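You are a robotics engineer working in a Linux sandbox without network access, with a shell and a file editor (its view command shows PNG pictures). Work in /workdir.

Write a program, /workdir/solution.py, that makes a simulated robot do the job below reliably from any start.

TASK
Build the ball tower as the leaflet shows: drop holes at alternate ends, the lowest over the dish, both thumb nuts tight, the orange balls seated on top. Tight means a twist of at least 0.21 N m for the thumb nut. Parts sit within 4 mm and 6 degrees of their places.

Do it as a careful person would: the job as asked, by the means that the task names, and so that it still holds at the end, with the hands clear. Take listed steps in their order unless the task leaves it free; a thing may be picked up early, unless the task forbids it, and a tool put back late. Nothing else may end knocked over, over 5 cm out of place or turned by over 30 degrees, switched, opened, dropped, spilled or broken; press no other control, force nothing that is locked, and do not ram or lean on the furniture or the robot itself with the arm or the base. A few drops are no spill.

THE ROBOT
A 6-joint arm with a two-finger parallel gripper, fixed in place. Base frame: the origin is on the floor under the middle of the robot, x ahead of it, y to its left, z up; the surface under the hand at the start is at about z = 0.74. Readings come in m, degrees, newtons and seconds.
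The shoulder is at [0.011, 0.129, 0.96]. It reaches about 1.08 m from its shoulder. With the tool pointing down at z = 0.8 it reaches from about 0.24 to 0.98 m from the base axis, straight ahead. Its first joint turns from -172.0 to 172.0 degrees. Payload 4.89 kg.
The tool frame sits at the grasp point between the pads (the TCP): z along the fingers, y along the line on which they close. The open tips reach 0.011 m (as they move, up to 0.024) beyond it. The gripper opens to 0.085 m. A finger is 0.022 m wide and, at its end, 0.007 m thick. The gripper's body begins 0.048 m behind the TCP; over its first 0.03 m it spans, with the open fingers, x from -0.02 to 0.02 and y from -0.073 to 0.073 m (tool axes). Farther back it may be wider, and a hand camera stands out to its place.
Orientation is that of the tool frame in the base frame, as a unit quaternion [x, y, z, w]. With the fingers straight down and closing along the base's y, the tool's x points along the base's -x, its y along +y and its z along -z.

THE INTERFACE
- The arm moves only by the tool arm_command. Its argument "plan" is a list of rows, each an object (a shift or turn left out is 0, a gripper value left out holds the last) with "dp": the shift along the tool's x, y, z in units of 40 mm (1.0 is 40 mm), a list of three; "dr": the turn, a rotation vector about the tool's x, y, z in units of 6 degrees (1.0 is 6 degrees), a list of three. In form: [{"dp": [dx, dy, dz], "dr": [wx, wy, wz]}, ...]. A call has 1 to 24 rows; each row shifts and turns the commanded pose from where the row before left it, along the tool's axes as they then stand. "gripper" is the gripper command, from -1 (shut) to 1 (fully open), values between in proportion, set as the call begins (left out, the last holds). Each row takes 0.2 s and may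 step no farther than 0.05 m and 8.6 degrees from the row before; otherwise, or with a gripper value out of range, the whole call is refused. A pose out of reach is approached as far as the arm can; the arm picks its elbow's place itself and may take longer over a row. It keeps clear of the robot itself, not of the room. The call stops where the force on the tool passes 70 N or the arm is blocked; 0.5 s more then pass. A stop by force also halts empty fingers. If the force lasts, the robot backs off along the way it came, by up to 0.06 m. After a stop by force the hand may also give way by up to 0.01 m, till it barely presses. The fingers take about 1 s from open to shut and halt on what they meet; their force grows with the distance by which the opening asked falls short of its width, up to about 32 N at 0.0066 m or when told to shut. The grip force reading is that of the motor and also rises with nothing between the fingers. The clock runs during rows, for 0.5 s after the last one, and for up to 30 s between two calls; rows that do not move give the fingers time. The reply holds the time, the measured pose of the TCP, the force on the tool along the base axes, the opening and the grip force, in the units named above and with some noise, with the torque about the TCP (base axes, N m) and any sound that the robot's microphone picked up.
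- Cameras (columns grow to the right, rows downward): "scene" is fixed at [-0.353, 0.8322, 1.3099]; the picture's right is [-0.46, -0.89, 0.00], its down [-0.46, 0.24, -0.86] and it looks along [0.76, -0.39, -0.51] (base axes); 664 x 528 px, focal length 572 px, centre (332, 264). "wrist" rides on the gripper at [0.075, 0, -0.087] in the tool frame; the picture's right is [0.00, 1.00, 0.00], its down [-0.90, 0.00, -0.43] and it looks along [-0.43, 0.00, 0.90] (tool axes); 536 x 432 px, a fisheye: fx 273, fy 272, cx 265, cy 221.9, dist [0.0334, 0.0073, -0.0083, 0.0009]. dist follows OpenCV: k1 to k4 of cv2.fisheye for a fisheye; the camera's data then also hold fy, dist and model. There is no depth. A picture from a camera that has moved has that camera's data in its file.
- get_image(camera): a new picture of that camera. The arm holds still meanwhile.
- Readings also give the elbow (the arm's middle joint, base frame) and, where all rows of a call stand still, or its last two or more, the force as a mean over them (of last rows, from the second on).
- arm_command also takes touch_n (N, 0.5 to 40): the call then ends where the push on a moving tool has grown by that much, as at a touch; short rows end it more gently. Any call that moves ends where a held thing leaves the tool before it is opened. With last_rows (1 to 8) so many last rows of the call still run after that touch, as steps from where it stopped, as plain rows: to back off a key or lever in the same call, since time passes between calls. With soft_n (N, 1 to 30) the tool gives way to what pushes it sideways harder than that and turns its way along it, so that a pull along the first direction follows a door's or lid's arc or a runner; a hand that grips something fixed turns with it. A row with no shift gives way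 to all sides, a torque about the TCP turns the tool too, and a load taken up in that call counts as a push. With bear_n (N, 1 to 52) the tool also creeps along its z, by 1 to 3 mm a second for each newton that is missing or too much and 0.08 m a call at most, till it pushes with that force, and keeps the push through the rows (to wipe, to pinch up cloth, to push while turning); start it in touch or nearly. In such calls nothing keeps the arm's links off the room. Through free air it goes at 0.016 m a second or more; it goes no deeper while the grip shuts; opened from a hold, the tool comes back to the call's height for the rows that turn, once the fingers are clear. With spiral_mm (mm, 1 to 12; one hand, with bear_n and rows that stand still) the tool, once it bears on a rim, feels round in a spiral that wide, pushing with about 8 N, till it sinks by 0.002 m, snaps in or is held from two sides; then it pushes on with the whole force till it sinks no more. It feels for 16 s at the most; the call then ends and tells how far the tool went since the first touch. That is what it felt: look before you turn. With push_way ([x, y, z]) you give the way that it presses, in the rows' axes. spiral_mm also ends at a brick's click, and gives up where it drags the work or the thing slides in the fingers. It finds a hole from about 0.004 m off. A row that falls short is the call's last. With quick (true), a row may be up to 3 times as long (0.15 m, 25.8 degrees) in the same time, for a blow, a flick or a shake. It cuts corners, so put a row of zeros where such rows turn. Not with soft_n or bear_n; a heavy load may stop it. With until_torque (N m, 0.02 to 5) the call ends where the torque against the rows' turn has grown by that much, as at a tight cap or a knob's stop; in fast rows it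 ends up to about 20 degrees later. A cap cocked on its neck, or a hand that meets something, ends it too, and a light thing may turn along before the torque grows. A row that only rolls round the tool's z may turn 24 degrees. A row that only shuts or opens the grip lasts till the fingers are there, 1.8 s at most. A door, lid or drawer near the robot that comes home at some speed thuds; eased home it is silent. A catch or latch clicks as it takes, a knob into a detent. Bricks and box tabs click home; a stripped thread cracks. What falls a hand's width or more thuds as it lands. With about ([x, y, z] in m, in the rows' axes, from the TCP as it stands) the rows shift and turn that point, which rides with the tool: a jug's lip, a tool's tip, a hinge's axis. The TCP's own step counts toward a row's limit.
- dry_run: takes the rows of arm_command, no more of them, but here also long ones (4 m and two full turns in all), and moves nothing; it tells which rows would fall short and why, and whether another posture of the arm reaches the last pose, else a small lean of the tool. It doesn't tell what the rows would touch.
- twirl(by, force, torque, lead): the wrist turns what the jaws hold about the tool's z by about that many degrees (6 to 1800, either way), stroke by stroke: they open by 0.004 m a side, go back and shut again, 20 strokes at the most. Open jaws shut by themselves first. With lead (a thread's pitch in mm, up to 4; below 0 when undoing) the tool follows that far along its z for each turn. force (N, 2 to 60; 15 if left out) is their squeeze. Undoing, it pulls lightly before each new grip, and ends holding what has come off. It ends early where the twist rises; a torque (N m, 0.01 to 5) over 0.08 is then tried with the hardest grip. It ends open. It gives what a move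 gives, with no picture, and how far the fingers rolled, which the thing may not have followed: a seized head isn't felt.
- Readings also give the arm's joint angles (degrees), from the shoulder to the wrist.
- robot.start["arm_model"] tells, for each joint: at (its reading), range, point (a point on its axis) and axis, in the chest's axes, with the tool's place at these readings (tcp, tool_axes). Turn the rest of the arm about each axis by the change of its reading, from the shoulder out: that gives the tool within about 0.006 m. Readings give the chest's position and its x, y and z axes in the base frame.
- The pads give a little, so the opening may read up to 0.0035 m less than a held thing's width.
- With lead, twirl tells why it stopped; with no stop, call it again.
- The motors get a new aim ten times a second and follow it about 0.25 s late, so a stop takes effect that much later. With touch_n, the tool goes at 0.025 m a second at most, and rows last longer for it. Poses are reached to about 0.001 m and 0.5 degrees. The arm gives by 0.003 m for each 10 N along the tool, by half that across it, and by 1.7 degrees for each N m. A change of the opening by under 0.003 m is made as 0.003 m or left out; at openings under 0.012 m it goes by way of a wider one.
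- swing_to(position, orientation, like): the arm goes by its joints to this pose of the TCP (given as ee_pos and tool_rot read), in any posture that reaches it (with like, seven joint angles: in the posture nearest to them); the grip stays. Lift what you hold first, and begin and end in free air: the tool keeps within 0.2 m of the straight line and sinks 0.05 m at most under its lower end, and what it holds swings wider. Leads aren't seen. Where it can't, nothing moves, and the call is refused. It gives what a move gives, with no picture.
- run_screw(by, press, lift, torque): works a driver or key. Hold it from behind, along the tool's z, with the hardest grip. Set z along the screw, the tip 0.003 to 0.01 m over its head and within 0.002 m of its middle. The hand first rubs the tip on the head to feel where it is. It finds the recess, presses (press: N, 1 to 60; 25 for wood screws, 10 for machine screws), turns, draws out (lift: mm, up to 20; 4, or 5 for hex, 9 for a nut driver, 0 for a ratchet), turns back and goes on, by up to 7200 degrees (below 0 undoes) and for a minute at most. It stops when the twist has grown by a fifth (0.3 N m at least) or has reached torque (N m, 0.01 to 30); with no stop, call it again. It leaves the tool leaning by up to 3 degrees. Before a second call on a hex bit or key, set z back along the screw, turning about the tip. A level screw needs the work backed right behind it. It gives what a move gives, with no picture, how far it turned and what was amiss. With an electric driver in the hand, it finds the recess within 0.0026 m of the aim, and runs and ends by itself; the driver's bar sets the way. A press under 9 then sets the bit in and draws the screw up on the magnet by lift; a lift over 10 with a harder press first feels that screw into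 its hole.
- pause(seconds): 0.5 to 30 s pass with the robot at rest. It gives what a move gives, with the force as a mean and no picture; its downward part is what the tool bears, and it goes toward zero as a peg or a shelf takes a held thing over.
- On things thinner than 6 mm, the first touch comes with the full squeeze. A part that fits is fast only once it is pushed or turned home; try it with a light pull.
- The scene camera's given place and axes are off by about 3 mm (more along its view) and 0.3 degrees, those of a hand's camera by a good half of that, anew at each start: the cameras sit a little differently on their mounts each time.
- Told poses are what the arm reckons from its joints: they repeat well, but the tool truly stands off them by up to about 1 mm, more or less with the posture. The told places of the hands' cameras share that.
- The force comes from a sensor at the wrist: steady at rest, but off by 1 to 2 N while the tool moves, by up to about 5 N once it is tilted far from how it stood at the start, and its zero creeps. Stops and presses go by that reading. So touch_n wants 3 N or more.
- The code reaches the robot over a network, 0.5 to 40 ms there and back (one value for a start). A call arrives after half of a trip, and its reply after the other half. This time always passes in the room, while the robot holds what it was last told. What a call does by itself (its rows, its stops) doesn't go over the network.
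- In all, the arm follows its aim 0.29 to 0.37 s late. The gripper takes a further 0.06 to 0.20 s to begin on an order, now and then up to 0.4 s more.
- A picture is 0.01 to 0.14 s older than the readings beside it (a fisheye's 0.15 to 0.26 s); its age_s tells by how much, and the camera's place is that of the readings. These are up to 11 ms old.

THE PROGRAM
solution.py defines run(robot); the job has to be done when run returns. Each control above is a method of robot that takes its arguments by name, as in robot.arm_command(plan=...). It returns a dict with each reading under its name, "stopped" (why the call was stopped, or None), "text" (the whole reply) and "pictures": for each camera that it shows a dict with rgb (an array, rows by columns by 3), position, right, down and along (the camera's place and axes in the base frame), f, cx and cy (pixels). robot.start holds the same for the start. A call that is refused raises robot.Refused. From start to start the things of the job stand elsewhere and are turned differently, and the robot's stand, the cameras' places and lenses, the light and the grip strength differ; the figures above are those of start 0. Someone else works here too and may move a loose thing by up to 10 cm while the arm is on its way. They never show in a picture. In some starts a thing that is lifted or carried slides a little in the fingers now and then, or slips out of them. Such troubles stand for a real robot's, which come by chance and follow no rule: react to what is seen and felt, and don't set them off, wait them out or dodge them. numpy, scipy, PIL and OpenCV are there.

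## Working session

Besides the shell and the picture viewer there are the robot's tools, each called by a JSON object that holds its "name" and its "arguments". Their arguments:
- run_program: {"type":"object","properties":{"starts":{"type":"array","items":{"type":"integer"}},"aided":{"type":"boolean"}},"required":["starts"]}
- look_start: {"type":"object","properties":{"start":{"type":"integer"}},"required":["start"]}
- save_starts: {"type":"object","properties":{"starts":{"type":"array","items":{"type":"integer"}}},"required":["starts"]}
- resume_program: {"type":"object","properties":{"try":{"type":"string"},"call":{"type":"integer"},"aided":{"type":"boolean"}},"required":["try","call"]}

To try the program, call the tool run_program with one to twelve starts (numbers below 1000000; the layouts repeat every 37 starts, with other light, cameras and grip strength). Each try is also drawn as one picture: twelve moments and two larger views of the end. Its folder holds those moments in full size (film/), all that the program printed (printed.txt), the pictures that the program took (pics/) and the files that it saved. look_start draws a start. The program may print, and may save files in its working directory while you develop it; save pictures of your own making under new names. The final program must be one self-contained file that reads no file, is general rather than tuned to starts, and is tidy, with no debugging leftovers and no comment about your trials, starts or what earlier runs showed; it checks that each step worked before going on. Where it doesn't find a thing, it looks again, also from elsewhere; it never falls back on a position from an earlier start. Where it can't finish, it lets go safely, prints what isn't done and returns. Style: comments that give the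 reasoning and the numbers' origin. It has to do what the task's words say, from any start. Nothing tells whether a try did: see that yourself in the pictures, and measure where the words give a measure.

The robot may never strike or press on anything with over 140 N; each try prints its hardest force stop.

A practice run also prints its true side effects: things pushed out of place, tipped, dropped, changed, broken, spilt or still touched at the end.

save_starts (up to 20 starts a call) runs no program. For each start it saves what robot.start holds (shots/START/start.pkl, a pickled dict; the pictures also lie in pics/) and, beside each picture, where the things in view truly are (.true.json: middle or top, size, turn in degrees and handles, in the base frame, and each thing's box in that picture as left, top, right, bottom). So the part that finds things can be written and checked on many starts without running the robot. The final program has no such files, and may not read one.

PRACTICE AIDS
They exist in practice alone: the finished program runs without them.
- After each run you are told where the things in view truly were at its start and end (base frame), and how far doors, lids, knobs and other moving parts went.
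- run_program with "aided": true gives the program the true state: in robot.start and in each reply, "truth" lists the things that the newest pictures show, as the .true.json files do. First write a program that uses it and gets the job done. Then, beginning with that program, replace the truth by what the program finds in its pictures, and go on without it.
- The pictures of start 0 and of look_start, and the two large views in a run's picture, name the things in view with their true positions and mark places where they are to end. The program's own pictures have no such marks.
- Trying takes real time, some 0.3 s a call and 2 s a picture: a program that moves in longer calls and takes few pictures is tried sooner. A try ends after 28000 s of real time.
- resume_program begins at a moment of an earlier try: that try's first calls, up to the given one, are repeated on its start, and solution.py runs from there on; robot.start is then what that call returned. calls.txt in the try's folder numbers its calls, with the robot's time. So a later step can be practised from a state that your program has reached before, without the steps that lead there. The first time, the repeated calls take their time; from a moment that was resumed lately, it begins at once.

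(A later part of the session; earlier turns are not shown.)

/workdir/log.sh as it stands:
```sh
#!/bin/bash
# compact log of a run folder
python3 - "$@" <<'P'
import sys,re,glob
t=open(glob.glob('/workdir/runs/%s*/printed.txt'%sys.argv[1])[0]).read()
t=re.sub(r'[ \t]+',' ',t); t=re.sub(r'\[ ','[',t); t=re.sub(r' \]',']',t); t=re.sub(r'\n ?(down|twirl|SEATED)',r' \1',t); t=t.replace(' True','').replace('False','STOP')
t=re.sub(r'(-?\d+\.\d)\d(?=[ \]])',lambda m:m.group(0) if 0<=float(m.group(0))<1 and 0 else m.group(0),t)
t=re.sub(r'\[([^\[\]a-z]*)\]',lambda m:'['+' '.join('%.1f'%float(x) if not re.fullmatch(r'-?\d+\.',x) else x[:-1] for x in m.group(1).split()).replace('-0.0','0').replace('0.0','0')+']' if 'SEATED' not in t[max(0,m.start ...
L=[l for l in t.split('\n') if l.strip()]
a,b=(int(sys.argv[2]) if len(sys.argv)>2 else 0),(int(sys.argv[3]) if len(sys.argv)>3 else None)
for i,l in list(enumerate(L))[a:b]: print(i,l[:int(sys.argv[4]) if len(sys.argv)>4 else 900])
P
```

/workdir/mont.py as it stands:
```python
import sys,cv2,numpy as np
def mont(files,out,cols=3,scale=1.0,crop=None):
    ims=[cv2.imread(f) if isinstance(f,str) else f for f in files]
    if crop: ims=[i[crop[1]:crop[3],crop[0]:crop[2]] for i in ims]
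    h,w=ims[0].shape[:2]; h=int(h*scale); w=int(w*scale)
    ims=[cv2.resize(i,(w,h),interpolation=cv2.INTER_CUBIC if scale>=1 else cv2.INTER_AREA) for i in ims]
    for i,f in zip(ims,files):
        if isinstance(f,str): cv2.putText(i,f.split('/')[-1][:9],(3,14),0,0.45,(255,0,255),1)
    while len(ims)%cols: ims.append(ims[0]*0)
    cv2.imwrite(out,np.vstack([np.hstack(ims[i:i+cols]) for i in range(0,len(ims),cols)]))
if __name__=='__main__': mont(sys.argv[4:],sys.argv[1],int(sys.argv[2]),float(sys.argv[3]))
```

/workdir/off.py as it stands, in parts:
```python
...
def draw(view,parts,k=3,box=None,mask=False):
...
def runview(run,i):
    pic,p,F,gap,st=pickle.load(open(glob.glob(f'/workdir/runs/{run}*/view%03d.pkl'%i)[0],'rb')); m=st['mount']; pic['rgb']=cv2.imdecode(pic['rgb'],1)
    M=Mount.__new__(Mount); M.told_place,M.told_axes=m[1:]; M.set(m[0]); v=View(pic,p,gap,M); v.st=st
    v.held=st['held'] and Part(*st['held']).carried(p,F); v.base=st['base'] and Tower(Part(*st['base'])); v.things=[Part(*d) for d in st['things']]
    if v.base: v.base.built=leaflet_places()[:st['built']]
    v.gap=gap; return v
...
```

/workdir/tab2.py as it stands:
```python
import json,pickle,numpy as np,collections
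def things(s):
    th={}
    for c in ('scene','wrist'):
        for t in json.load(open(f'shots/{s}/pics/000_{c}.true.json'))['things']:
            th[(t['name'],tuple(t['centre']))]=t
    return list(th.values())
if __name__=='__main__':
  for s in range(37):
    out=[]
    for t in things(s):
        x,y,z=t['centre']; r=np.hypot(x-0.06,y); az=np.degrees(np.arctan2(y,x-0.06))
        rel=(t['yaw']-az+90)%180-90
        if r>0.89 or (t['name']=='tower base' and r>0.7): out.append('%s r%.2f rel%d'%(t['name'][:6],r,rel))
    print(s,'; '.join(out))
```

```bash
cd /workdir; ./log.sh 036_start0 0 60 420
```

```text
0 survey [-0.2 0.4 3.9 -0.1 0.1 -0.1] lea91 boa89 red89 yel85 blu84 gre76 bar78 fun88 dis90 nut86 nut79 bal85 bal85 spa84 spa83 spa82 spa82 spa82 spa80 spa79 spaL100 | t56 c36 v16
1 take dish [12 0] 0.62 [0.3 1.2] gap 47.6 31.0 held 0.46 [0.3 0.3 -0.8] [0.1 -0.8 0] held 0.61 [0 0 0.1] [0.1 0.2 0] sight 0.74 [-0.4 0.1] rest 2.52 | t101 c52 v19
2  SEATED dish [0.89 0.98] | t107 c55 v20
3 take spacer [0 0] 0.52 [-0.8 0.8] gap 17.6 31.7 held 0.65 [-0.5 0.3 0.1] [0.2 -2.0 0] held 0.57 [0.1 -0.1 -0.1] [-0.1 -0.1 -0] sight 0.73 [0.2 0.1] 0.74 settle 3 [-0.1 0.1] -0.0  down 27.14 [-0.1 -0.1 0.1]  down -3.36 [0.2 -0.2 -0.2]  SEATED spacer [0.71 0.69] | t146 c75 v24
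4 take spacer [0 0] 0.48 [-0.6 0.7] gap 17.6 32.1 held 0.65 [-0.8 0.3 0.4] [0.3 -1.8 -0] held 0.59 [0 0 0.1] [0.2 0 0] sight 0.67 [-0.1 0.2] 0.59 settle 1 [0.3 -0.1] -0.0  down 27.03 [-0.3 -0.3 -0.1]  down -2.27 [0.8 2.0 1.1]  SEATED spacer [0.6 1.] | t180 c93 v28
5 take red [6 0] 0.88 [0.3 0.8] gap 34.0 31.1 held 0.75 [-0.2 0.2 0.2] [-0.1 0.6 0.1] held 0.72 [0 0 0.1] [-0.1 0 0] held 0.8 [0 0.2 0.2] [0.1 0.1 -0.1] sight 0.79 [-0.1 -0.1] 0.79 settle 2 [-0.1 -0.1] -0.06  down 161.02 [0.6 0.5 0]  down 117.22 [1.4 -0.3 0.1] ease [0.7 -0.1 0.1]  down 76.62 [0.5 0.1 0]  down 37.62 [0.3 0.1 0]  down -1.48 [0.8 0 2.9]  SEATED red [0.81 0.33] | t244 c121 v33
6 take spacer [0 0] 0.59 [-0.9 0.6] gap 16.4 23.6 held 0.66 [-2.3 0.1 0] [-0.4 -1.5 -0] held 0.6 [-0.2 0.2 0.4] [0.1 0 -0] sight 0.82 [-0.3 -0.4] 0.74 settle 2 [0.1 -0.2] -0.0  down 27.55 [-0.6 0 -0.2]  down -2.75 [0.7 1.9 0.7]  SEATED spacer [0.65 0.21] | t285 c140 v37
7 take spacer [0 0] 0.6 [-0.4 0.4] gap 16.8 24.3 held 0.59 [-0.1 0.1 0.4] [-0.1 -1.5 -0] held 0.56 [0 0.2 0.1] [0.2 -0.3 0] sight 0.71 [-0.4 0.1] 0.54 settle 1 [-0.3 -0.2] -0.0  down 27.87 [0.4 0.3 0.1]  down -2.93 [3.2 1.2 1.3]  SEATED spacer [0.68 0.9] | t321 c158 v41
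8 take yellow [6 0] 0.77 [-0.2 0.9] gap 34.0 30.9 held 0.78 [-0.4 0.1 -0.1] [0.2 0.5 -0.1] held 0.77 [-0.2 -0.1 1.9] [0 -0.7 0.1] held 0.78 [0 0.1 0.3] [0 0.3 0] sight 0.79 [-0.1 -0.2] 0.74 settle 1 [0.2 0.1] 0.05  down 122.23 [0 0 -0.2]  down 78.73 [-0.2 -0.2 -0.5]  down 38.53 [0 -0.2 -0.5]  down -0.77 [-0.4 0 0.8]  SEATED yellow [0.76 0.65] | t381 c184 v46
9 take spacer [12 0] 0.68 [-0.2 0.5] gap 18.0 31.3 held 0.36 [-0.2 0.5 0.4] [0.1 -1.0 0] held 0.51 [0.1 -0.3 -0.1] [0.1 -0.6 0] sight 0.67 [0.2 -0.1] 0.69 settle 1 [-0.2 -0.1] -0.0  down 27.01 [0.3 0.1 -0.1]  down -3.29 [2.1 1.0 0.4]  SEATED spacer [0.57 0.09] | t416 c202 v50
10 take spacer [12 0] 0.7 [0 0.8] gap 17.6 22.1 held 0.5 [0.1 0.2 -0.5] [-0 -1.6 0] held 0.56 [0.3 -0.1 -0.5] [0.1 -0.5 0] sight 0.7 [-0.3 -0.2] 0.49 settle 0 [0.1 0] 0.0  down 27.32 [-0.2 -0.4 -0.1]  down -3.68 [-0.8 0.1 0.3]  SEATED spacer [0.5 0.57] | t449 c219 v54
11 take green [0 0] 0.69 [0.2 0.9] gap 34.0 31.2 held 0.74 [0.8 0.3 -0.8] [-0.2 0 0.1] held 0.75 [0.3 -0.1 0.3] [0 -0.4 0] held 0.67 [-0.3 0 -0.2] [-0.1 0.3 0] sight 0.62 [-0.1 -0.8] 0.58 settle 4 [-0.1 0.1] -0.16  down 83.16 [-0.1 0 0.1]  down 39.86 [-0.1 -0.8 -0.1]  down 0.36 [0.4 0.3 0.1]  SEATED green [0.71 0.17] | t511 c247 v59
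12 take spacer [12 0] 0.68 [0 1.2] gap 17.6 28.2 held 0.47 [0.4 0.1 -0.7] [-0.1 -2.2 -0] held 0.43 [0 0.1 0.3] [0.1 0.6 0] sight 0.71 [-0.6 0.1] 0.53 settle 0 [0 -0.1] 0.0  down 27.63 [-0.4 0.2 0.5]  down -3.07 [-0.1 -0.1 0]  SEATED spacer [0.54 0.69] | t546 c264 v63
13 take spacer L [45 0] 1.0 [0.7 0] gap 16.8 24.0 held 0.57 [-3.6 0.2 5.6] [0 0.8 0] put -0.38 | t578 c276 v65
14 take spacer [0 0] 0.18 [1.6 -0.7] 
15 MISHAP the spacer is not where it was | t586 c280 v66
16 missing {'spacer': 1} found [('spacer', array([0.63, 0.16, 0.75]), 0.75)] | t619 c298 v73
17 take spacer [0 0] 0.47 [0.1 1.0] gap 17.6 31.6 held 0.63 [-0.6 0.3 -0.2] [0 -2.0 0] held 0.5 [0.1 -0.1 -0.1] [-0.1 0.4 -0] sight 0.59 [0.2 -0.3] 0.42 settle 0 [-0.1 -0.1] -0.0  down 26.66 [1.4 2.2 1.1] ease [-0.1 -0.3 0.2]  down -1.94 [0 -0.5 0.1]  SEATED spacer [0.4 0.72] | t654 c316 v77
18 take blue [0 0] 0.77 [0.3 0.9] gap 34.0 30.7 held 0.56 [0.1 0.3 0.1] [0 0.2 -0.1] held 0.53 [0 -0.1 -0.8] [0.1 -0.5 0] held 0.55 [-0.1 0.1 0.7] [0.1 0.4 0] sight 0.72 [-0.5 0.1] 0.73 settle 7 [0.1 0.1] -0.08  down 44.82 [0.8 -0.7 3.1]  down 3.42 [0.1 -0.4 1.3] STOP held 0.55 [0.4 -0.1 2.8] [0 -0.7 0.1] level [0.9 0.8 -0] -56.85  down 0.57 [0.1 -0.4 1.8] STOP  SEATED blue [0.74 0.72] | t721 c352 v83
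19 take bar [-6 0] 0.69 [0.4 1.2] gap 36.0 28.1 held 0.61 [0.9 0.2 -1.4] [0 0 0.1] held 0.72 [0 0 10.1] [0.2 0.7 0.2] held 0.72 [0.1 0.1 -0.1] [0 0.1 0] sight 0.63 [0.3 0.2] 0.65 settle 6 [0.1 0.1] -0.02  down 29.3 [-0.1 -0.2 0.6]  down -0.6 [0 -0.1 0.7] STOP  SEATED bar [0.67 1.13] | t780 c380 v88
20 take nut [0 0] 0.71 [-0.3 0.9] gap 27.6 24.5 held 0.53 [-0.2 0.4 -0.2] [0.1 -0.2 0] held 0.43 [0.5 -0.2 -0.6] [0 3.8 0] sight 0.72 [0.1 -0.5] 0.55 settle 2 [0.2 0.1] 0.0  down 0.47 [-0.2 0.2 0] STOP  twirl 1060.0 0.82 None  twirl 1960.0 -1.88 None  twirl 2161.0 -2.88 the twist at the wrist rose to the torque asked for  SEATED nut [0.48 1.16] | t987 c405 v92
21 take nut [16 0] 0.75 [0.1 0.8] gap 28.0 30.3 held 0.37 [-0.3 0.4 0.5] [0.1 1.7 0] [heard: thud] 
22 MISHAP the nut is not in the fingers | t1007 c414 v94
23 missing {'nut': 1} found [('nut', array([0.42, 0.66, 0.75]), 0.85)] | t1040 c433 v101
24 take nut [16 0] 0.73 [-0.1 0.8] gap 27.6 24.7 held 0.39 [-0.8 0.3 0.7] [0 1.9 -0] [heard: thud] 
25 MISHAP the nut is not in the fingers | t1063 c444 v103
26 missing {'nut': 1} found [] | t1094 c460 v110
27  SEATED nut [0.32 0.9 0.19 1.17 0.2 0.83 0.02 0.94] | t1094 c460 v110
28 take ball [0 0] 0.74 [-0.4 1.0] gap 18.8 26.5 held 0.71 [-0.8 0.3 1.0] [0 0 -0] held 0.73 [-0.1 -0 0.1] [0 0 0] sight 0.61 [-0.3 0.3] rest -0.01 | t1127 c474 v113
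29  SEATED ball [0.61 0.79] | t1131 c477 v114
30 take ball [0 0] 0.81 [-0.3 1] gap 18.8 26.0 held 0.72 [0.2 0.2 0.8] [0 0 -0] held 0.68 [0.3 0 -0.3] [0 0 -0] sight 0.67 [-0.1 -0.2] rest 0.03 | t1164 c491 v117
31  SEATED ball [0.68 0.47] | t1167 c494 v118
32 take funnel [0 0] 0.08 [0.2 0.7] 
33 MISHAP the funnel is not where it was | t1177 c497 v119
34 missing {'funnel': 1} found [('funnel', array([0.43, 0.78, 0.75]), 0.89)] | t1212 c516 v126
35 take funnel [0 0] 0.62 [0.4 1.3] gap 52.0 31.0 held 0.47 [-0.4 0.1 -0.3] [0 -0.8 0] held 0.53 [0.1 0 -0.2] [0 0.2 0] sight 0.48 [0.2 -0.3] settle 0 [0.1 -0.2] 0.0  down 0.14 [-0.1 0.2 0.4] STOP  SEATED funnel [0.71 0.61] | t1243 c533 v130
36 FAILED the tower's base is nowhere to be seen | t1305 c573 v150
37 FAILED the tower's base is nowhere to be seen cpu 32
```

```bash
cd /workdir; for s in 9 16 5; do echo "== $s"; ./log.sh 036_start$s 0 60 640 | grep -v "^[0-9]* take spacer \[.*SEATED spacer \[0.[5-9]" | grep -v "^[0-9]* take dish\|SEATED dish\|survey\|take ball\|SEATED ball" | sed 's/held \(0\.[5-9][0-9]*\) \[[^]]*\] \[[^]]*\]/h\1/g' ; done
```

```text
== 9
4 take spacer [0 0] 0.63 [0.1 0.2] gap 10.8 0.1 
5 MISHAP the spacer is not in the fingers | t162 c78 v25
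6 missing {'spacer': 1} found [('spacer', array([0.2 , 0.54, 0.75]), 0.89)] | t196 c97 v32
8 take red [0 28] 0.85 [1.3 -0.6] gap 6.5 26.7 h0.77 put -1.43 | t267 c126 v38
9 take red [6 0] 0.88 [-0.6 -1.4] gap 33.8 25.9 h0.7 h0.7 h0.7 sight 0.82 [-1.1 -1.0] 0.84 settle 4 [0.2 0.4] -0.01  down 160.9 [-0.8 -0.3 1.3]  down 116.4 [0.6 -1.9 0.7] ease [0.3 -1.3 0.4] ease [0 0.6 -0.6]  down 76.4 [-0.5 0.3 -0.3]  down 37.1 [-0.8 0.4 -0.1]  down 9.3 [-0.6 1.0 -1.2] STOP h0.74 level [-0.1 -0.6 0] -166.48  down -0.89 [-0.4 -0.1 0.9] STOP  SEATED red [0.83 0.42] | t343 c164 v44
12 take yellow [6 0] 0.89 [0.8 -0.7] gap 33.8 26.2 h0.78 h0.76 h0.77 sight 0.81 [-0.2 -0.1] 0.75 settle 2 [0.1 -0.2] -0.09  down 121.97 [0.7 0 0.1]  down 77.87 [0.2 -0.2 -0.2]  down 38.37 [0.2 0.7 0.1]  down -1.33 [0.6 -0.2 -0.3]  SEATED yellow [0.83 0.54] | t479 c227 v57
15 take green [0 0] 0.81 [0.2 0] gap 33.8 26.2 h0.67 h0.72 h0.76 sight 0.84 [0.3 0] 0.82 settle 3 [-0.3 -0.1] 0.09  down 82.87 [-0.2 -0.2 -0.2]  down 39.17 [-1.3 -3.0 1.4] ease [0 -0.3 0.1]  down -0.13 [-0.9 -0.5 2.6]  SEATED green [0.77 0.53] | t609 c291 v70
17 take spacer L [-38 0] 0.52807236 [2.7 2.7] gap 16.6 20.5 h0.52 put -1.69 | t682 c322 v76
18 take spacer [0 0] 0.61 [0.2 1.3] gap 16.6 19.6 h0.57 h0.6 sight 0.8 [-0.4 -0.1] 0.75 settle 0 [0 0.2] 0.0  down 26.97 [0.1 0.2 0.3]  down -2.33 [0.8 1.4 0.4]  SEATED spacer [0.43 0.84] | t716 c340 v80
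19 take blue [0 0] 0.85 [-0.1 -1.1] gap 33.8 25.6 h0.69 h0.68 h0.7 sight 0.78 [0 0.4] 0.79 settle 2 [-0.3 -0.2] -0.01  down 44.58 [0.1 -0.2 -0.1]  down 1.28 [2.2 1.0 0.7]  SEATED blue [0.79 0.73] | t774 c365 v85
20 take bar [0 12] 0.81 [0.7 -0.6] gap 36.4 26.1 h0.57 put 0.38 | t809 c379 v87
21 take bar [0 0] 0.84 [-1.4 -0.3] gap 35.6 23.3 h0.61 h0.58 h0.6 sight 0.77 [-0.3 -1.5] 0.8 settle 5 [0 -0.1] 0.02  down 29.56 [0.6 -0.4 0]  down -1.04 [0.6 -0.1 0.9] STOP  SEATED bar [0.69 0.76] | t865 c407 v92
22 take nut [0 0] 0.75 [0.1 0.4] gap 28.1 25.8 h0.62 h0.52 sight 0.76 [0.2 1.7] 0.6 settle 0 [-0.3 -0.1] -0.0  down 0.82 [-0.3 0.2 0.5] STOP  twirl 1060.0 3.52 None  twirl 1960.0 0.72 None  twirl 2161.0 0.02 the twist at the wrist rose to the torque asked for  SEATED nut [0.42 1.09] | t1072 c431 v96
23 take nut [0 0] 0.75 [0.2 0.3] gap 27.7 26.1 h0.53 h0.53 sight 0.78 [-0.4 -0.3] 0.54 settle 2 [-0.4 0.1] -0.0  down 0.0 [0.3 -0.1 0.7] STOP  twirl 1050.0 3.42 None  twirl 1950.0 0.32 None  twirl 2151.0 -0.08 the twist at the wrist rose to the torque asked for  SEATED nut [0.52 0.97] | t1281 c456 v100
28 take funnel [0 0] 0.79 [-0.1 0.1] gap 51.8 26.4 h0.61 h0.6 sight 0.7 [-0.4 0.1] settle 0 [0.3 0.1] -0.0  down -0.67 [0.2 0.3 0.9] STOP  SEATED funnel [0.76 0.13] | t1384 c509 v112
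29 FAILED the tower's base is nowhere to be seen | t1449 c550 v132
30 FAILED the tower's base is nowhere to be seen cpu 30
== 16
1 base [-33.5 -28.5 -0 0 0 0] 0.02 0.86 | t55 c36 v16
2 base 0.76 [4.3 2.4 -0] | t109 c55 v21
7 take red [6 0] 0.87 [-0.8 -0.2] gap 34.0 18.6 h0.68 h0.72 h0.73 sight 0.67 [0 -0.1] 0.53 settle 5 [0.4 -0.2] 0.03  down 160.58 [0.1 0 0.3]  down 117.78 [-3.6 -0.9 1.5] ease [-1.1 0.2 0.6]  down 76.58 [-0.1 0 0.2]  down 37.08 [0 -0.4 0.2]  down -0.52 [-0.5 0.1 0.6] STOP  SEATED red [0.71 0.78] | t311 c147 v38
10 take yellow [18 0] 0.88 [-0.3 -0.1] gap 34.0 18.9 h0.81 h0.82 h0.81 sight 0.72 [-0.5 -1.3] 0.63 settle 4 [0 -0.3] 0.02  down 121.88 [-0.2 -0.1 0]  down 78.48 [0.4 0.1 -0.2]  down 38.38 [-0.4 0.2 -0.1]  down -0.12 [-0.1 0.3 1.4]  SEATED yellow [0.81 0.2] | t451 c213 v51
13 take green [0 0] 0.7 [-0.5 -0.4] gap 34.0 18.4 h0.68 h0.64 h0.69 sight 0.75 [-0.1 -0.1] 0.7 settle 6 [-0.1 -0.3] 0.13  down 90.37 [-0.4 0 1.0] STOP h0.65 level [-3.1 3.1 0] -0.02  down 100.64 [0.2 -0.1 -0.9]  down 83.04 [-0.4 0.1 0]  down 39.34 [-0.3 0.1 -0.3]  down -0.56 [0.1 0.2 -0.1]  SEATED green [0.75 0.65] | t620 c293 v65
15 take spacer L [-38 0] 0.34 [-0.5 0.2] gap 16.3 17.8 held 0.45 [0 -0.2 -0.3] [-0.2 0.6 -0.1] put 0.47 | t689 c325 v71
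17 take blue [0 36] 0.87 [0.8 0.2] gap 0.0 18.7 
18 MISHAP the blue is not in the fingers | t745 c353 v76
19 missing {'ramp': 1} found [('blue', array([0.92, 0.63, 0.75]), 0.87)] | t778 c371 v83
20 take blue [0 36] 0.86 [0.9 -0.1] gap 0.0 14.2 
21 MISHAP the blue is not in the fingers | t797 c379 v84
22 missing {'ramp': 1} found [('blue', array([0.92, 0.64, 0.75]), 0.85)] | t830 c397 v91
23 take blue [0 36] 0.84 [0.4 -0.1] gap 7.2 23.6 held 0.39 [-0.7 4.8 -3.4] [-36.2 -2.3 -0.7] put -3.97 | t863 c408 v93
24 take blue [0 0] 0.85 [-1.6 0.7] gap 34.0 18.5 h0.67 h0.67 h0.68 sight 0.74 [-0.1 -0.5] 0.74 settle 1 [0.2 -0.2] -0.03  down 44.13 [0.3 0 0.1]  down 1.03 [0.4 0.3 0.3]  SEATED blue [0.75 0.41] | t910 c431 v98
25 take bar [0 20] 0.76 [0.6 -0.1] gap 35.9 18.6 h0.6 put 0.64 | t943 c443 v100
26 take bar [0 0] 0.84 [-0.2 -1.6] gap 35.9 18.7 h0.56 h0.59 h0.6 sight 0.78 [-0.4 0.1] 0.78 settle 5 [0.1 -0.2] 0.12  down 28.28 [0.1 -0.2 -0.2]  down -0.22 [0.8 -0.1 0.8] STOP  SEATED bar [0.71 0.15] | t997 c471 v105
27 take nut [0 0] 0.79 [-0.2 0.3] gap 27.6 18.7 h0.67 h0.64 sight 0.75 [0.1 1] 0.39 settle 1 [0.2 0.1] -0.0  down 0.96 [-0.1 -0.5 0.9] STOP  twirl 990.0 3.22 None  twirl 1890.0 1.52 None  twirl 2168.0 0.32 the twist at the wrist rose to the torque asked for  SEATED nut [0.39 0.89] | t1206 c496 v109
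28 take nut [16 0] 0.79 [-0.1 0.4] gap 27.2 18.5 h0.59 put 0.83 | t1238 c510 v111
29 take nut [0 0] 0.66 [0 -0.1] gap 27.2 18.2 h0.65 h0.69 sight 0.68 [-0.3 -0] 0.47 settle 1 [-0.2 0.1] 0.0  down 10.85 [0.2 -0.4 0] STOP h0.72 level [0.6 -0.8 0] -0.14  down 12.55 [-0.2 0 -0.5]  down 1.25 [-0.3 -0.1 0.6] STOP  twirl 1050.0 3.22 None  twirl 1950.0 0.32 None  twirl 2177.0 -0.58 the twist at the wrist rose to the torque asked for  SEATED nut [0.41 0.57] | t1452 c542 v116
34 take funnel [0 0] 0.78 [0 0.2] gap 51.7 18.6 h0.53 h0.52 sight 0.67 [0.3 -0.2] settle 0 [-0.1 0.1] 0.0  down -0.75 [-0.6 -0.6 4.3]  SEATED funnel [0.82 0.46] | t1554 c594 v128
35 FAILED the tower's base is nowhere to be seen | t1618 c635 v148
36 FAILED the tower's base is nowhere to be seen cpu 35
== 5
4 take spacer [-6 0] 0.0 [0.8 -3.1] 
5 MISHAP the spacer is not where it was | t160 c77 v25
6 missing {'spacer': 1} found [('spacer', array([0.57, 0.33, 0.75]), 0.89)] | t195 c94 v32
8 take red [6 0] 0.89 [0.5 0.2] gap 34.0 33.9 h0.84 h0.74 h0.82 sight 0.83 [0.1 0.1] 0.81 settle 2 [0.2 0.1] 0.04  down 161.02 [0.4 -0.1 -0.1]  down 116.62 [-0.1 -0.6 -0.4]  down 76.92 [-0.1 -0.4 0]  down 37.72 [0 -0.4 -0.4]  down -1.28 [0.1 -0.3 2.3]  SEATED red [0.8 0.5] | t292 c138 v41
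11 take yellow [0 20] 0.91 [0.1 0.5] gap 6.3 34.1 h0.79 put -0.55 | t401 c189 v51
12 take yellow [6 0] 0.89 [-0.2 0.2] gap 34.0 33.4 h0.76 h0.76 h0.78 sight 0.85 [-0.5 -0.1] 0.82 settle 0 [-0.2 -0.1] -0.02  down 121.74 [0.1 0.3 0]  down 77.84 [-0.1 0.2 0.2]  down 38.04 [-0.1 0.1 0]  down -0.76 [0.1 1.7 3.1]  SEATED yellow [0.77 0.68] | t451 c213 v56
15 take green [0 0] 0.86 [0.1 -0.6] gap 34.0 34.4 h0.71 h0.77 h0.75 sight 0.77 [-0.1 -0.3] 0.79 settle 4 [0.1 -0.2] 0.06  down 82.9 [-0.2 0 0]  down 38.8 [0.1 0 0.2]  down -0.2 [-0.1 1.3 0.9]  SEATED green [0.79 1.05] | t587 c278 v69
17 take spacer L [-38 0] 0.5731621 [1.3 1.3] gap 16.5 26.5 held 0.4 [-0.1 0.5 1.3] [0 -1.6 0] put -1.76 | t656 c310 v75
18 take spacer [0 0] 0.54 [0.5 -0.1] gap 16.5 26.2 h0.67 h0.56 sight 0.78 [0.1 -0.2] 0.72 settle 2 [-0.3 -0.2] -0.0  down 26.39 [0.2 -0.2 0]  down -3.41 [0.3 0 0.1]  SEATED spacer [0.49 0.58] | t693 c330 v79
19 take blue [0 0] 0.82 [-0.1 -0.3] gap 34.0 33.4 h0.71 h0.71 h0.7 sight 0.76 [-0.2 -0.5] 0.75 settle 2 [0.2 -0.2] 0.04  down 44.24 [-0.9 1.8 0.9] ease [-0.1 -0.1 0]  down 0.44 [-0.2 0.1 -0.1]  SEATED blue [0.75 0.49] | t747 c355 v84
20 take bar [24 0] 0.88 [-0.2 0] gap 36.0 34.6 h0.65 h0.61 h0.68 sight 0.8 [0.2 0.4] 0.69 settle 7 [0.2 0.1] 0.23  down 29.38 [0.2 -0.2 0]  down -0.22 [0 -0.4 1] STOP  SEATED bar [0.74 0.53] | t811 c385 v89
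21 take nut [0 0] 0.74 [-0.4 0.7] gap 27.1 26.3 h0.51 h0.57 sight 0.8 [-0.4 0.3] 0.75 settle 0 [-0.2 -0.1] 0.0  down 0.1 [-0.3 0.2 0.8] STOP  twirl 1040.0 1.82 None  twirl 1940.0 -1.58 None  twirl 2168.0 -2.48 the twist at the wrist rose to the torque asked for  SEATED nut [0.57 1.05] | t1015 c408 v93
22 take nut [0 0] 0.77 [-0.1 0.7] gap 27.7 33.2 h0.5 held 0.49 [0.4 -0.1 0] [0 -3.7 0] sight 0.82 [-0 0.2] 0.68 settle 4 [-0.2 -0.1] -0.0  down -0.05 [0.1 0.1 0.3] STOP  twirl 1050.0 1.82 None  twirl 1950.0 -1.38 None  twirl 2152.0 -2.68 the twist at the wrist rose to the torque asked for  SEATED nut [0.43 1.19] | t1225 c435 v97
27 take funnel [0 0] 0.76 [-0.5 0.2] gap 51.5 33.6 h0.56 h0.62 sight 0.6 [0.1 0.4] settle 5 [0.2 0.3] -0.0  down -0.7 [-0.4 0.1 3.3]  SEATED funnel [0.8 0.22] | t1330 c491 v109
28 FAILED the tower's base is nowhere to be seen | t1393 c532 v129
29 FAILED the tower's base is nowhere to be seen cpu 28
```

```bash
cd /workdir; sed -n 405,446p runs/036_start0/calls.txt | cut -c1-120 | tr '\n' ';'; python3 - <<'P'
from off import *
ims=[]
for i in (93,94,102,103,107,119):
    v=runview('036_start0',i); ims.append(draw(v,[v.held] if v.held else [],k=1.2)); print(i,v.tcp,v.st['calls'])
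mont(ims,'v/a.png',3)
P
```

```text
405 987.2 s get_image;406 989.7 s arm_command;407 995.1 s arm_command;408 995.1 s get_image;409 998.2 s arm_command;410 1000.1 s arm_command;411 1003.4 s arm_command;412 1003.4 s get_image;413 1005.1 s arm_command;414 1007.0 s arm_command;415 1008.7 s arm_command;416 1010.0 s arm_command;417 1011.2 s arm_command;418 1014.7 s arm_command;419 1017.9 s arm_command;420 1019.8 s arm_command;421 1019.8 s get_image;422 1023.8 s arm_command;423 1023.9 s get_image;424 1027.9 s arm_command;425 1027.9 s get_image;426 1032.0 s arm_command;427 1032.0 s get_image;428 1036.3 s arm_command;429 1036.3 s get_image;430 1038.4 s arm_command;431 1038.4 s get_image;432 1040.5 s arm_command;433 1040.5 s get_image;434 1043.0 s arm_command;435 1046.2 s arm_command;436 1049.3 s arm_command;437 1049.3 s get_image;438 1052.4 s arm_command;439 1054.2 s arm_command;440 1056.5 s arm_command;441 1056.5 s get_image;442 1058.6 s arm_command;443 1062.3 s arm_command;444 1063.4 s arm_command;445 1065.0 s arm_command;446 1066.3 s arm_command;93 [0.41 0.66 0.83] 408
94 [0.42 0.65 0.83] 412
102 [0.43 0.67 0.83] 437
103 [0.43 0.67 0.83] 441
107 [0.51 0.44 1.02] 454
119 [0.43 0.77 0.83] 497
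```

View /workdir/v/a.png

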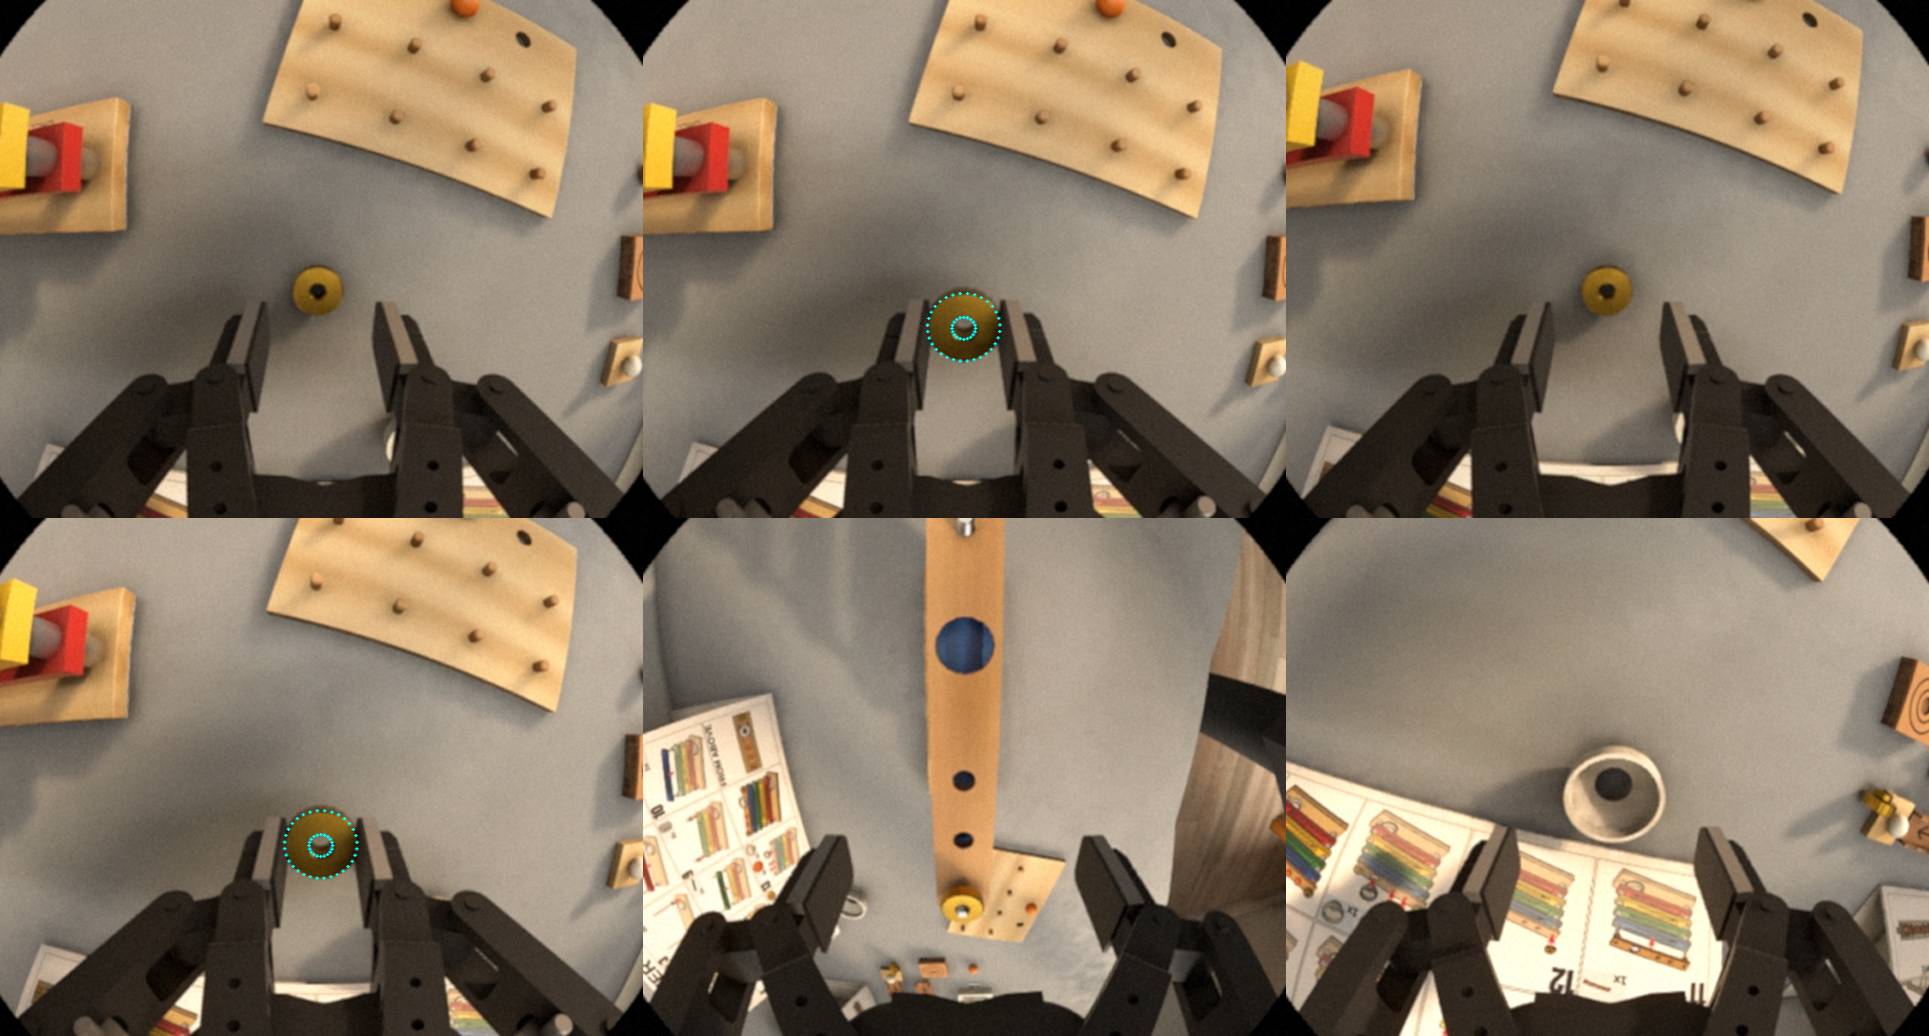

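```bash
cd /workdir; ls; wc -l src/*.py t/dev.py off.py
```

```text
__pycache__
bt.py
build.sh
cam.py
log.sh
mock.py
mont.py
off.py
pics
plot.py
runs
shots
solution.py
src
start0
t
tab.py
tab2.py
v
x0.py
   85 src/a_head.py
  244 src/b_arm.py
  426 src/c_vision.py
  214 src/d_find.py
  185 src/e_bench.py
  234 src/f_work.py
  335 src/g_build.py
   12 src/z_run.py
   48 t/dev.py
   95 off.py
 1878 total
```

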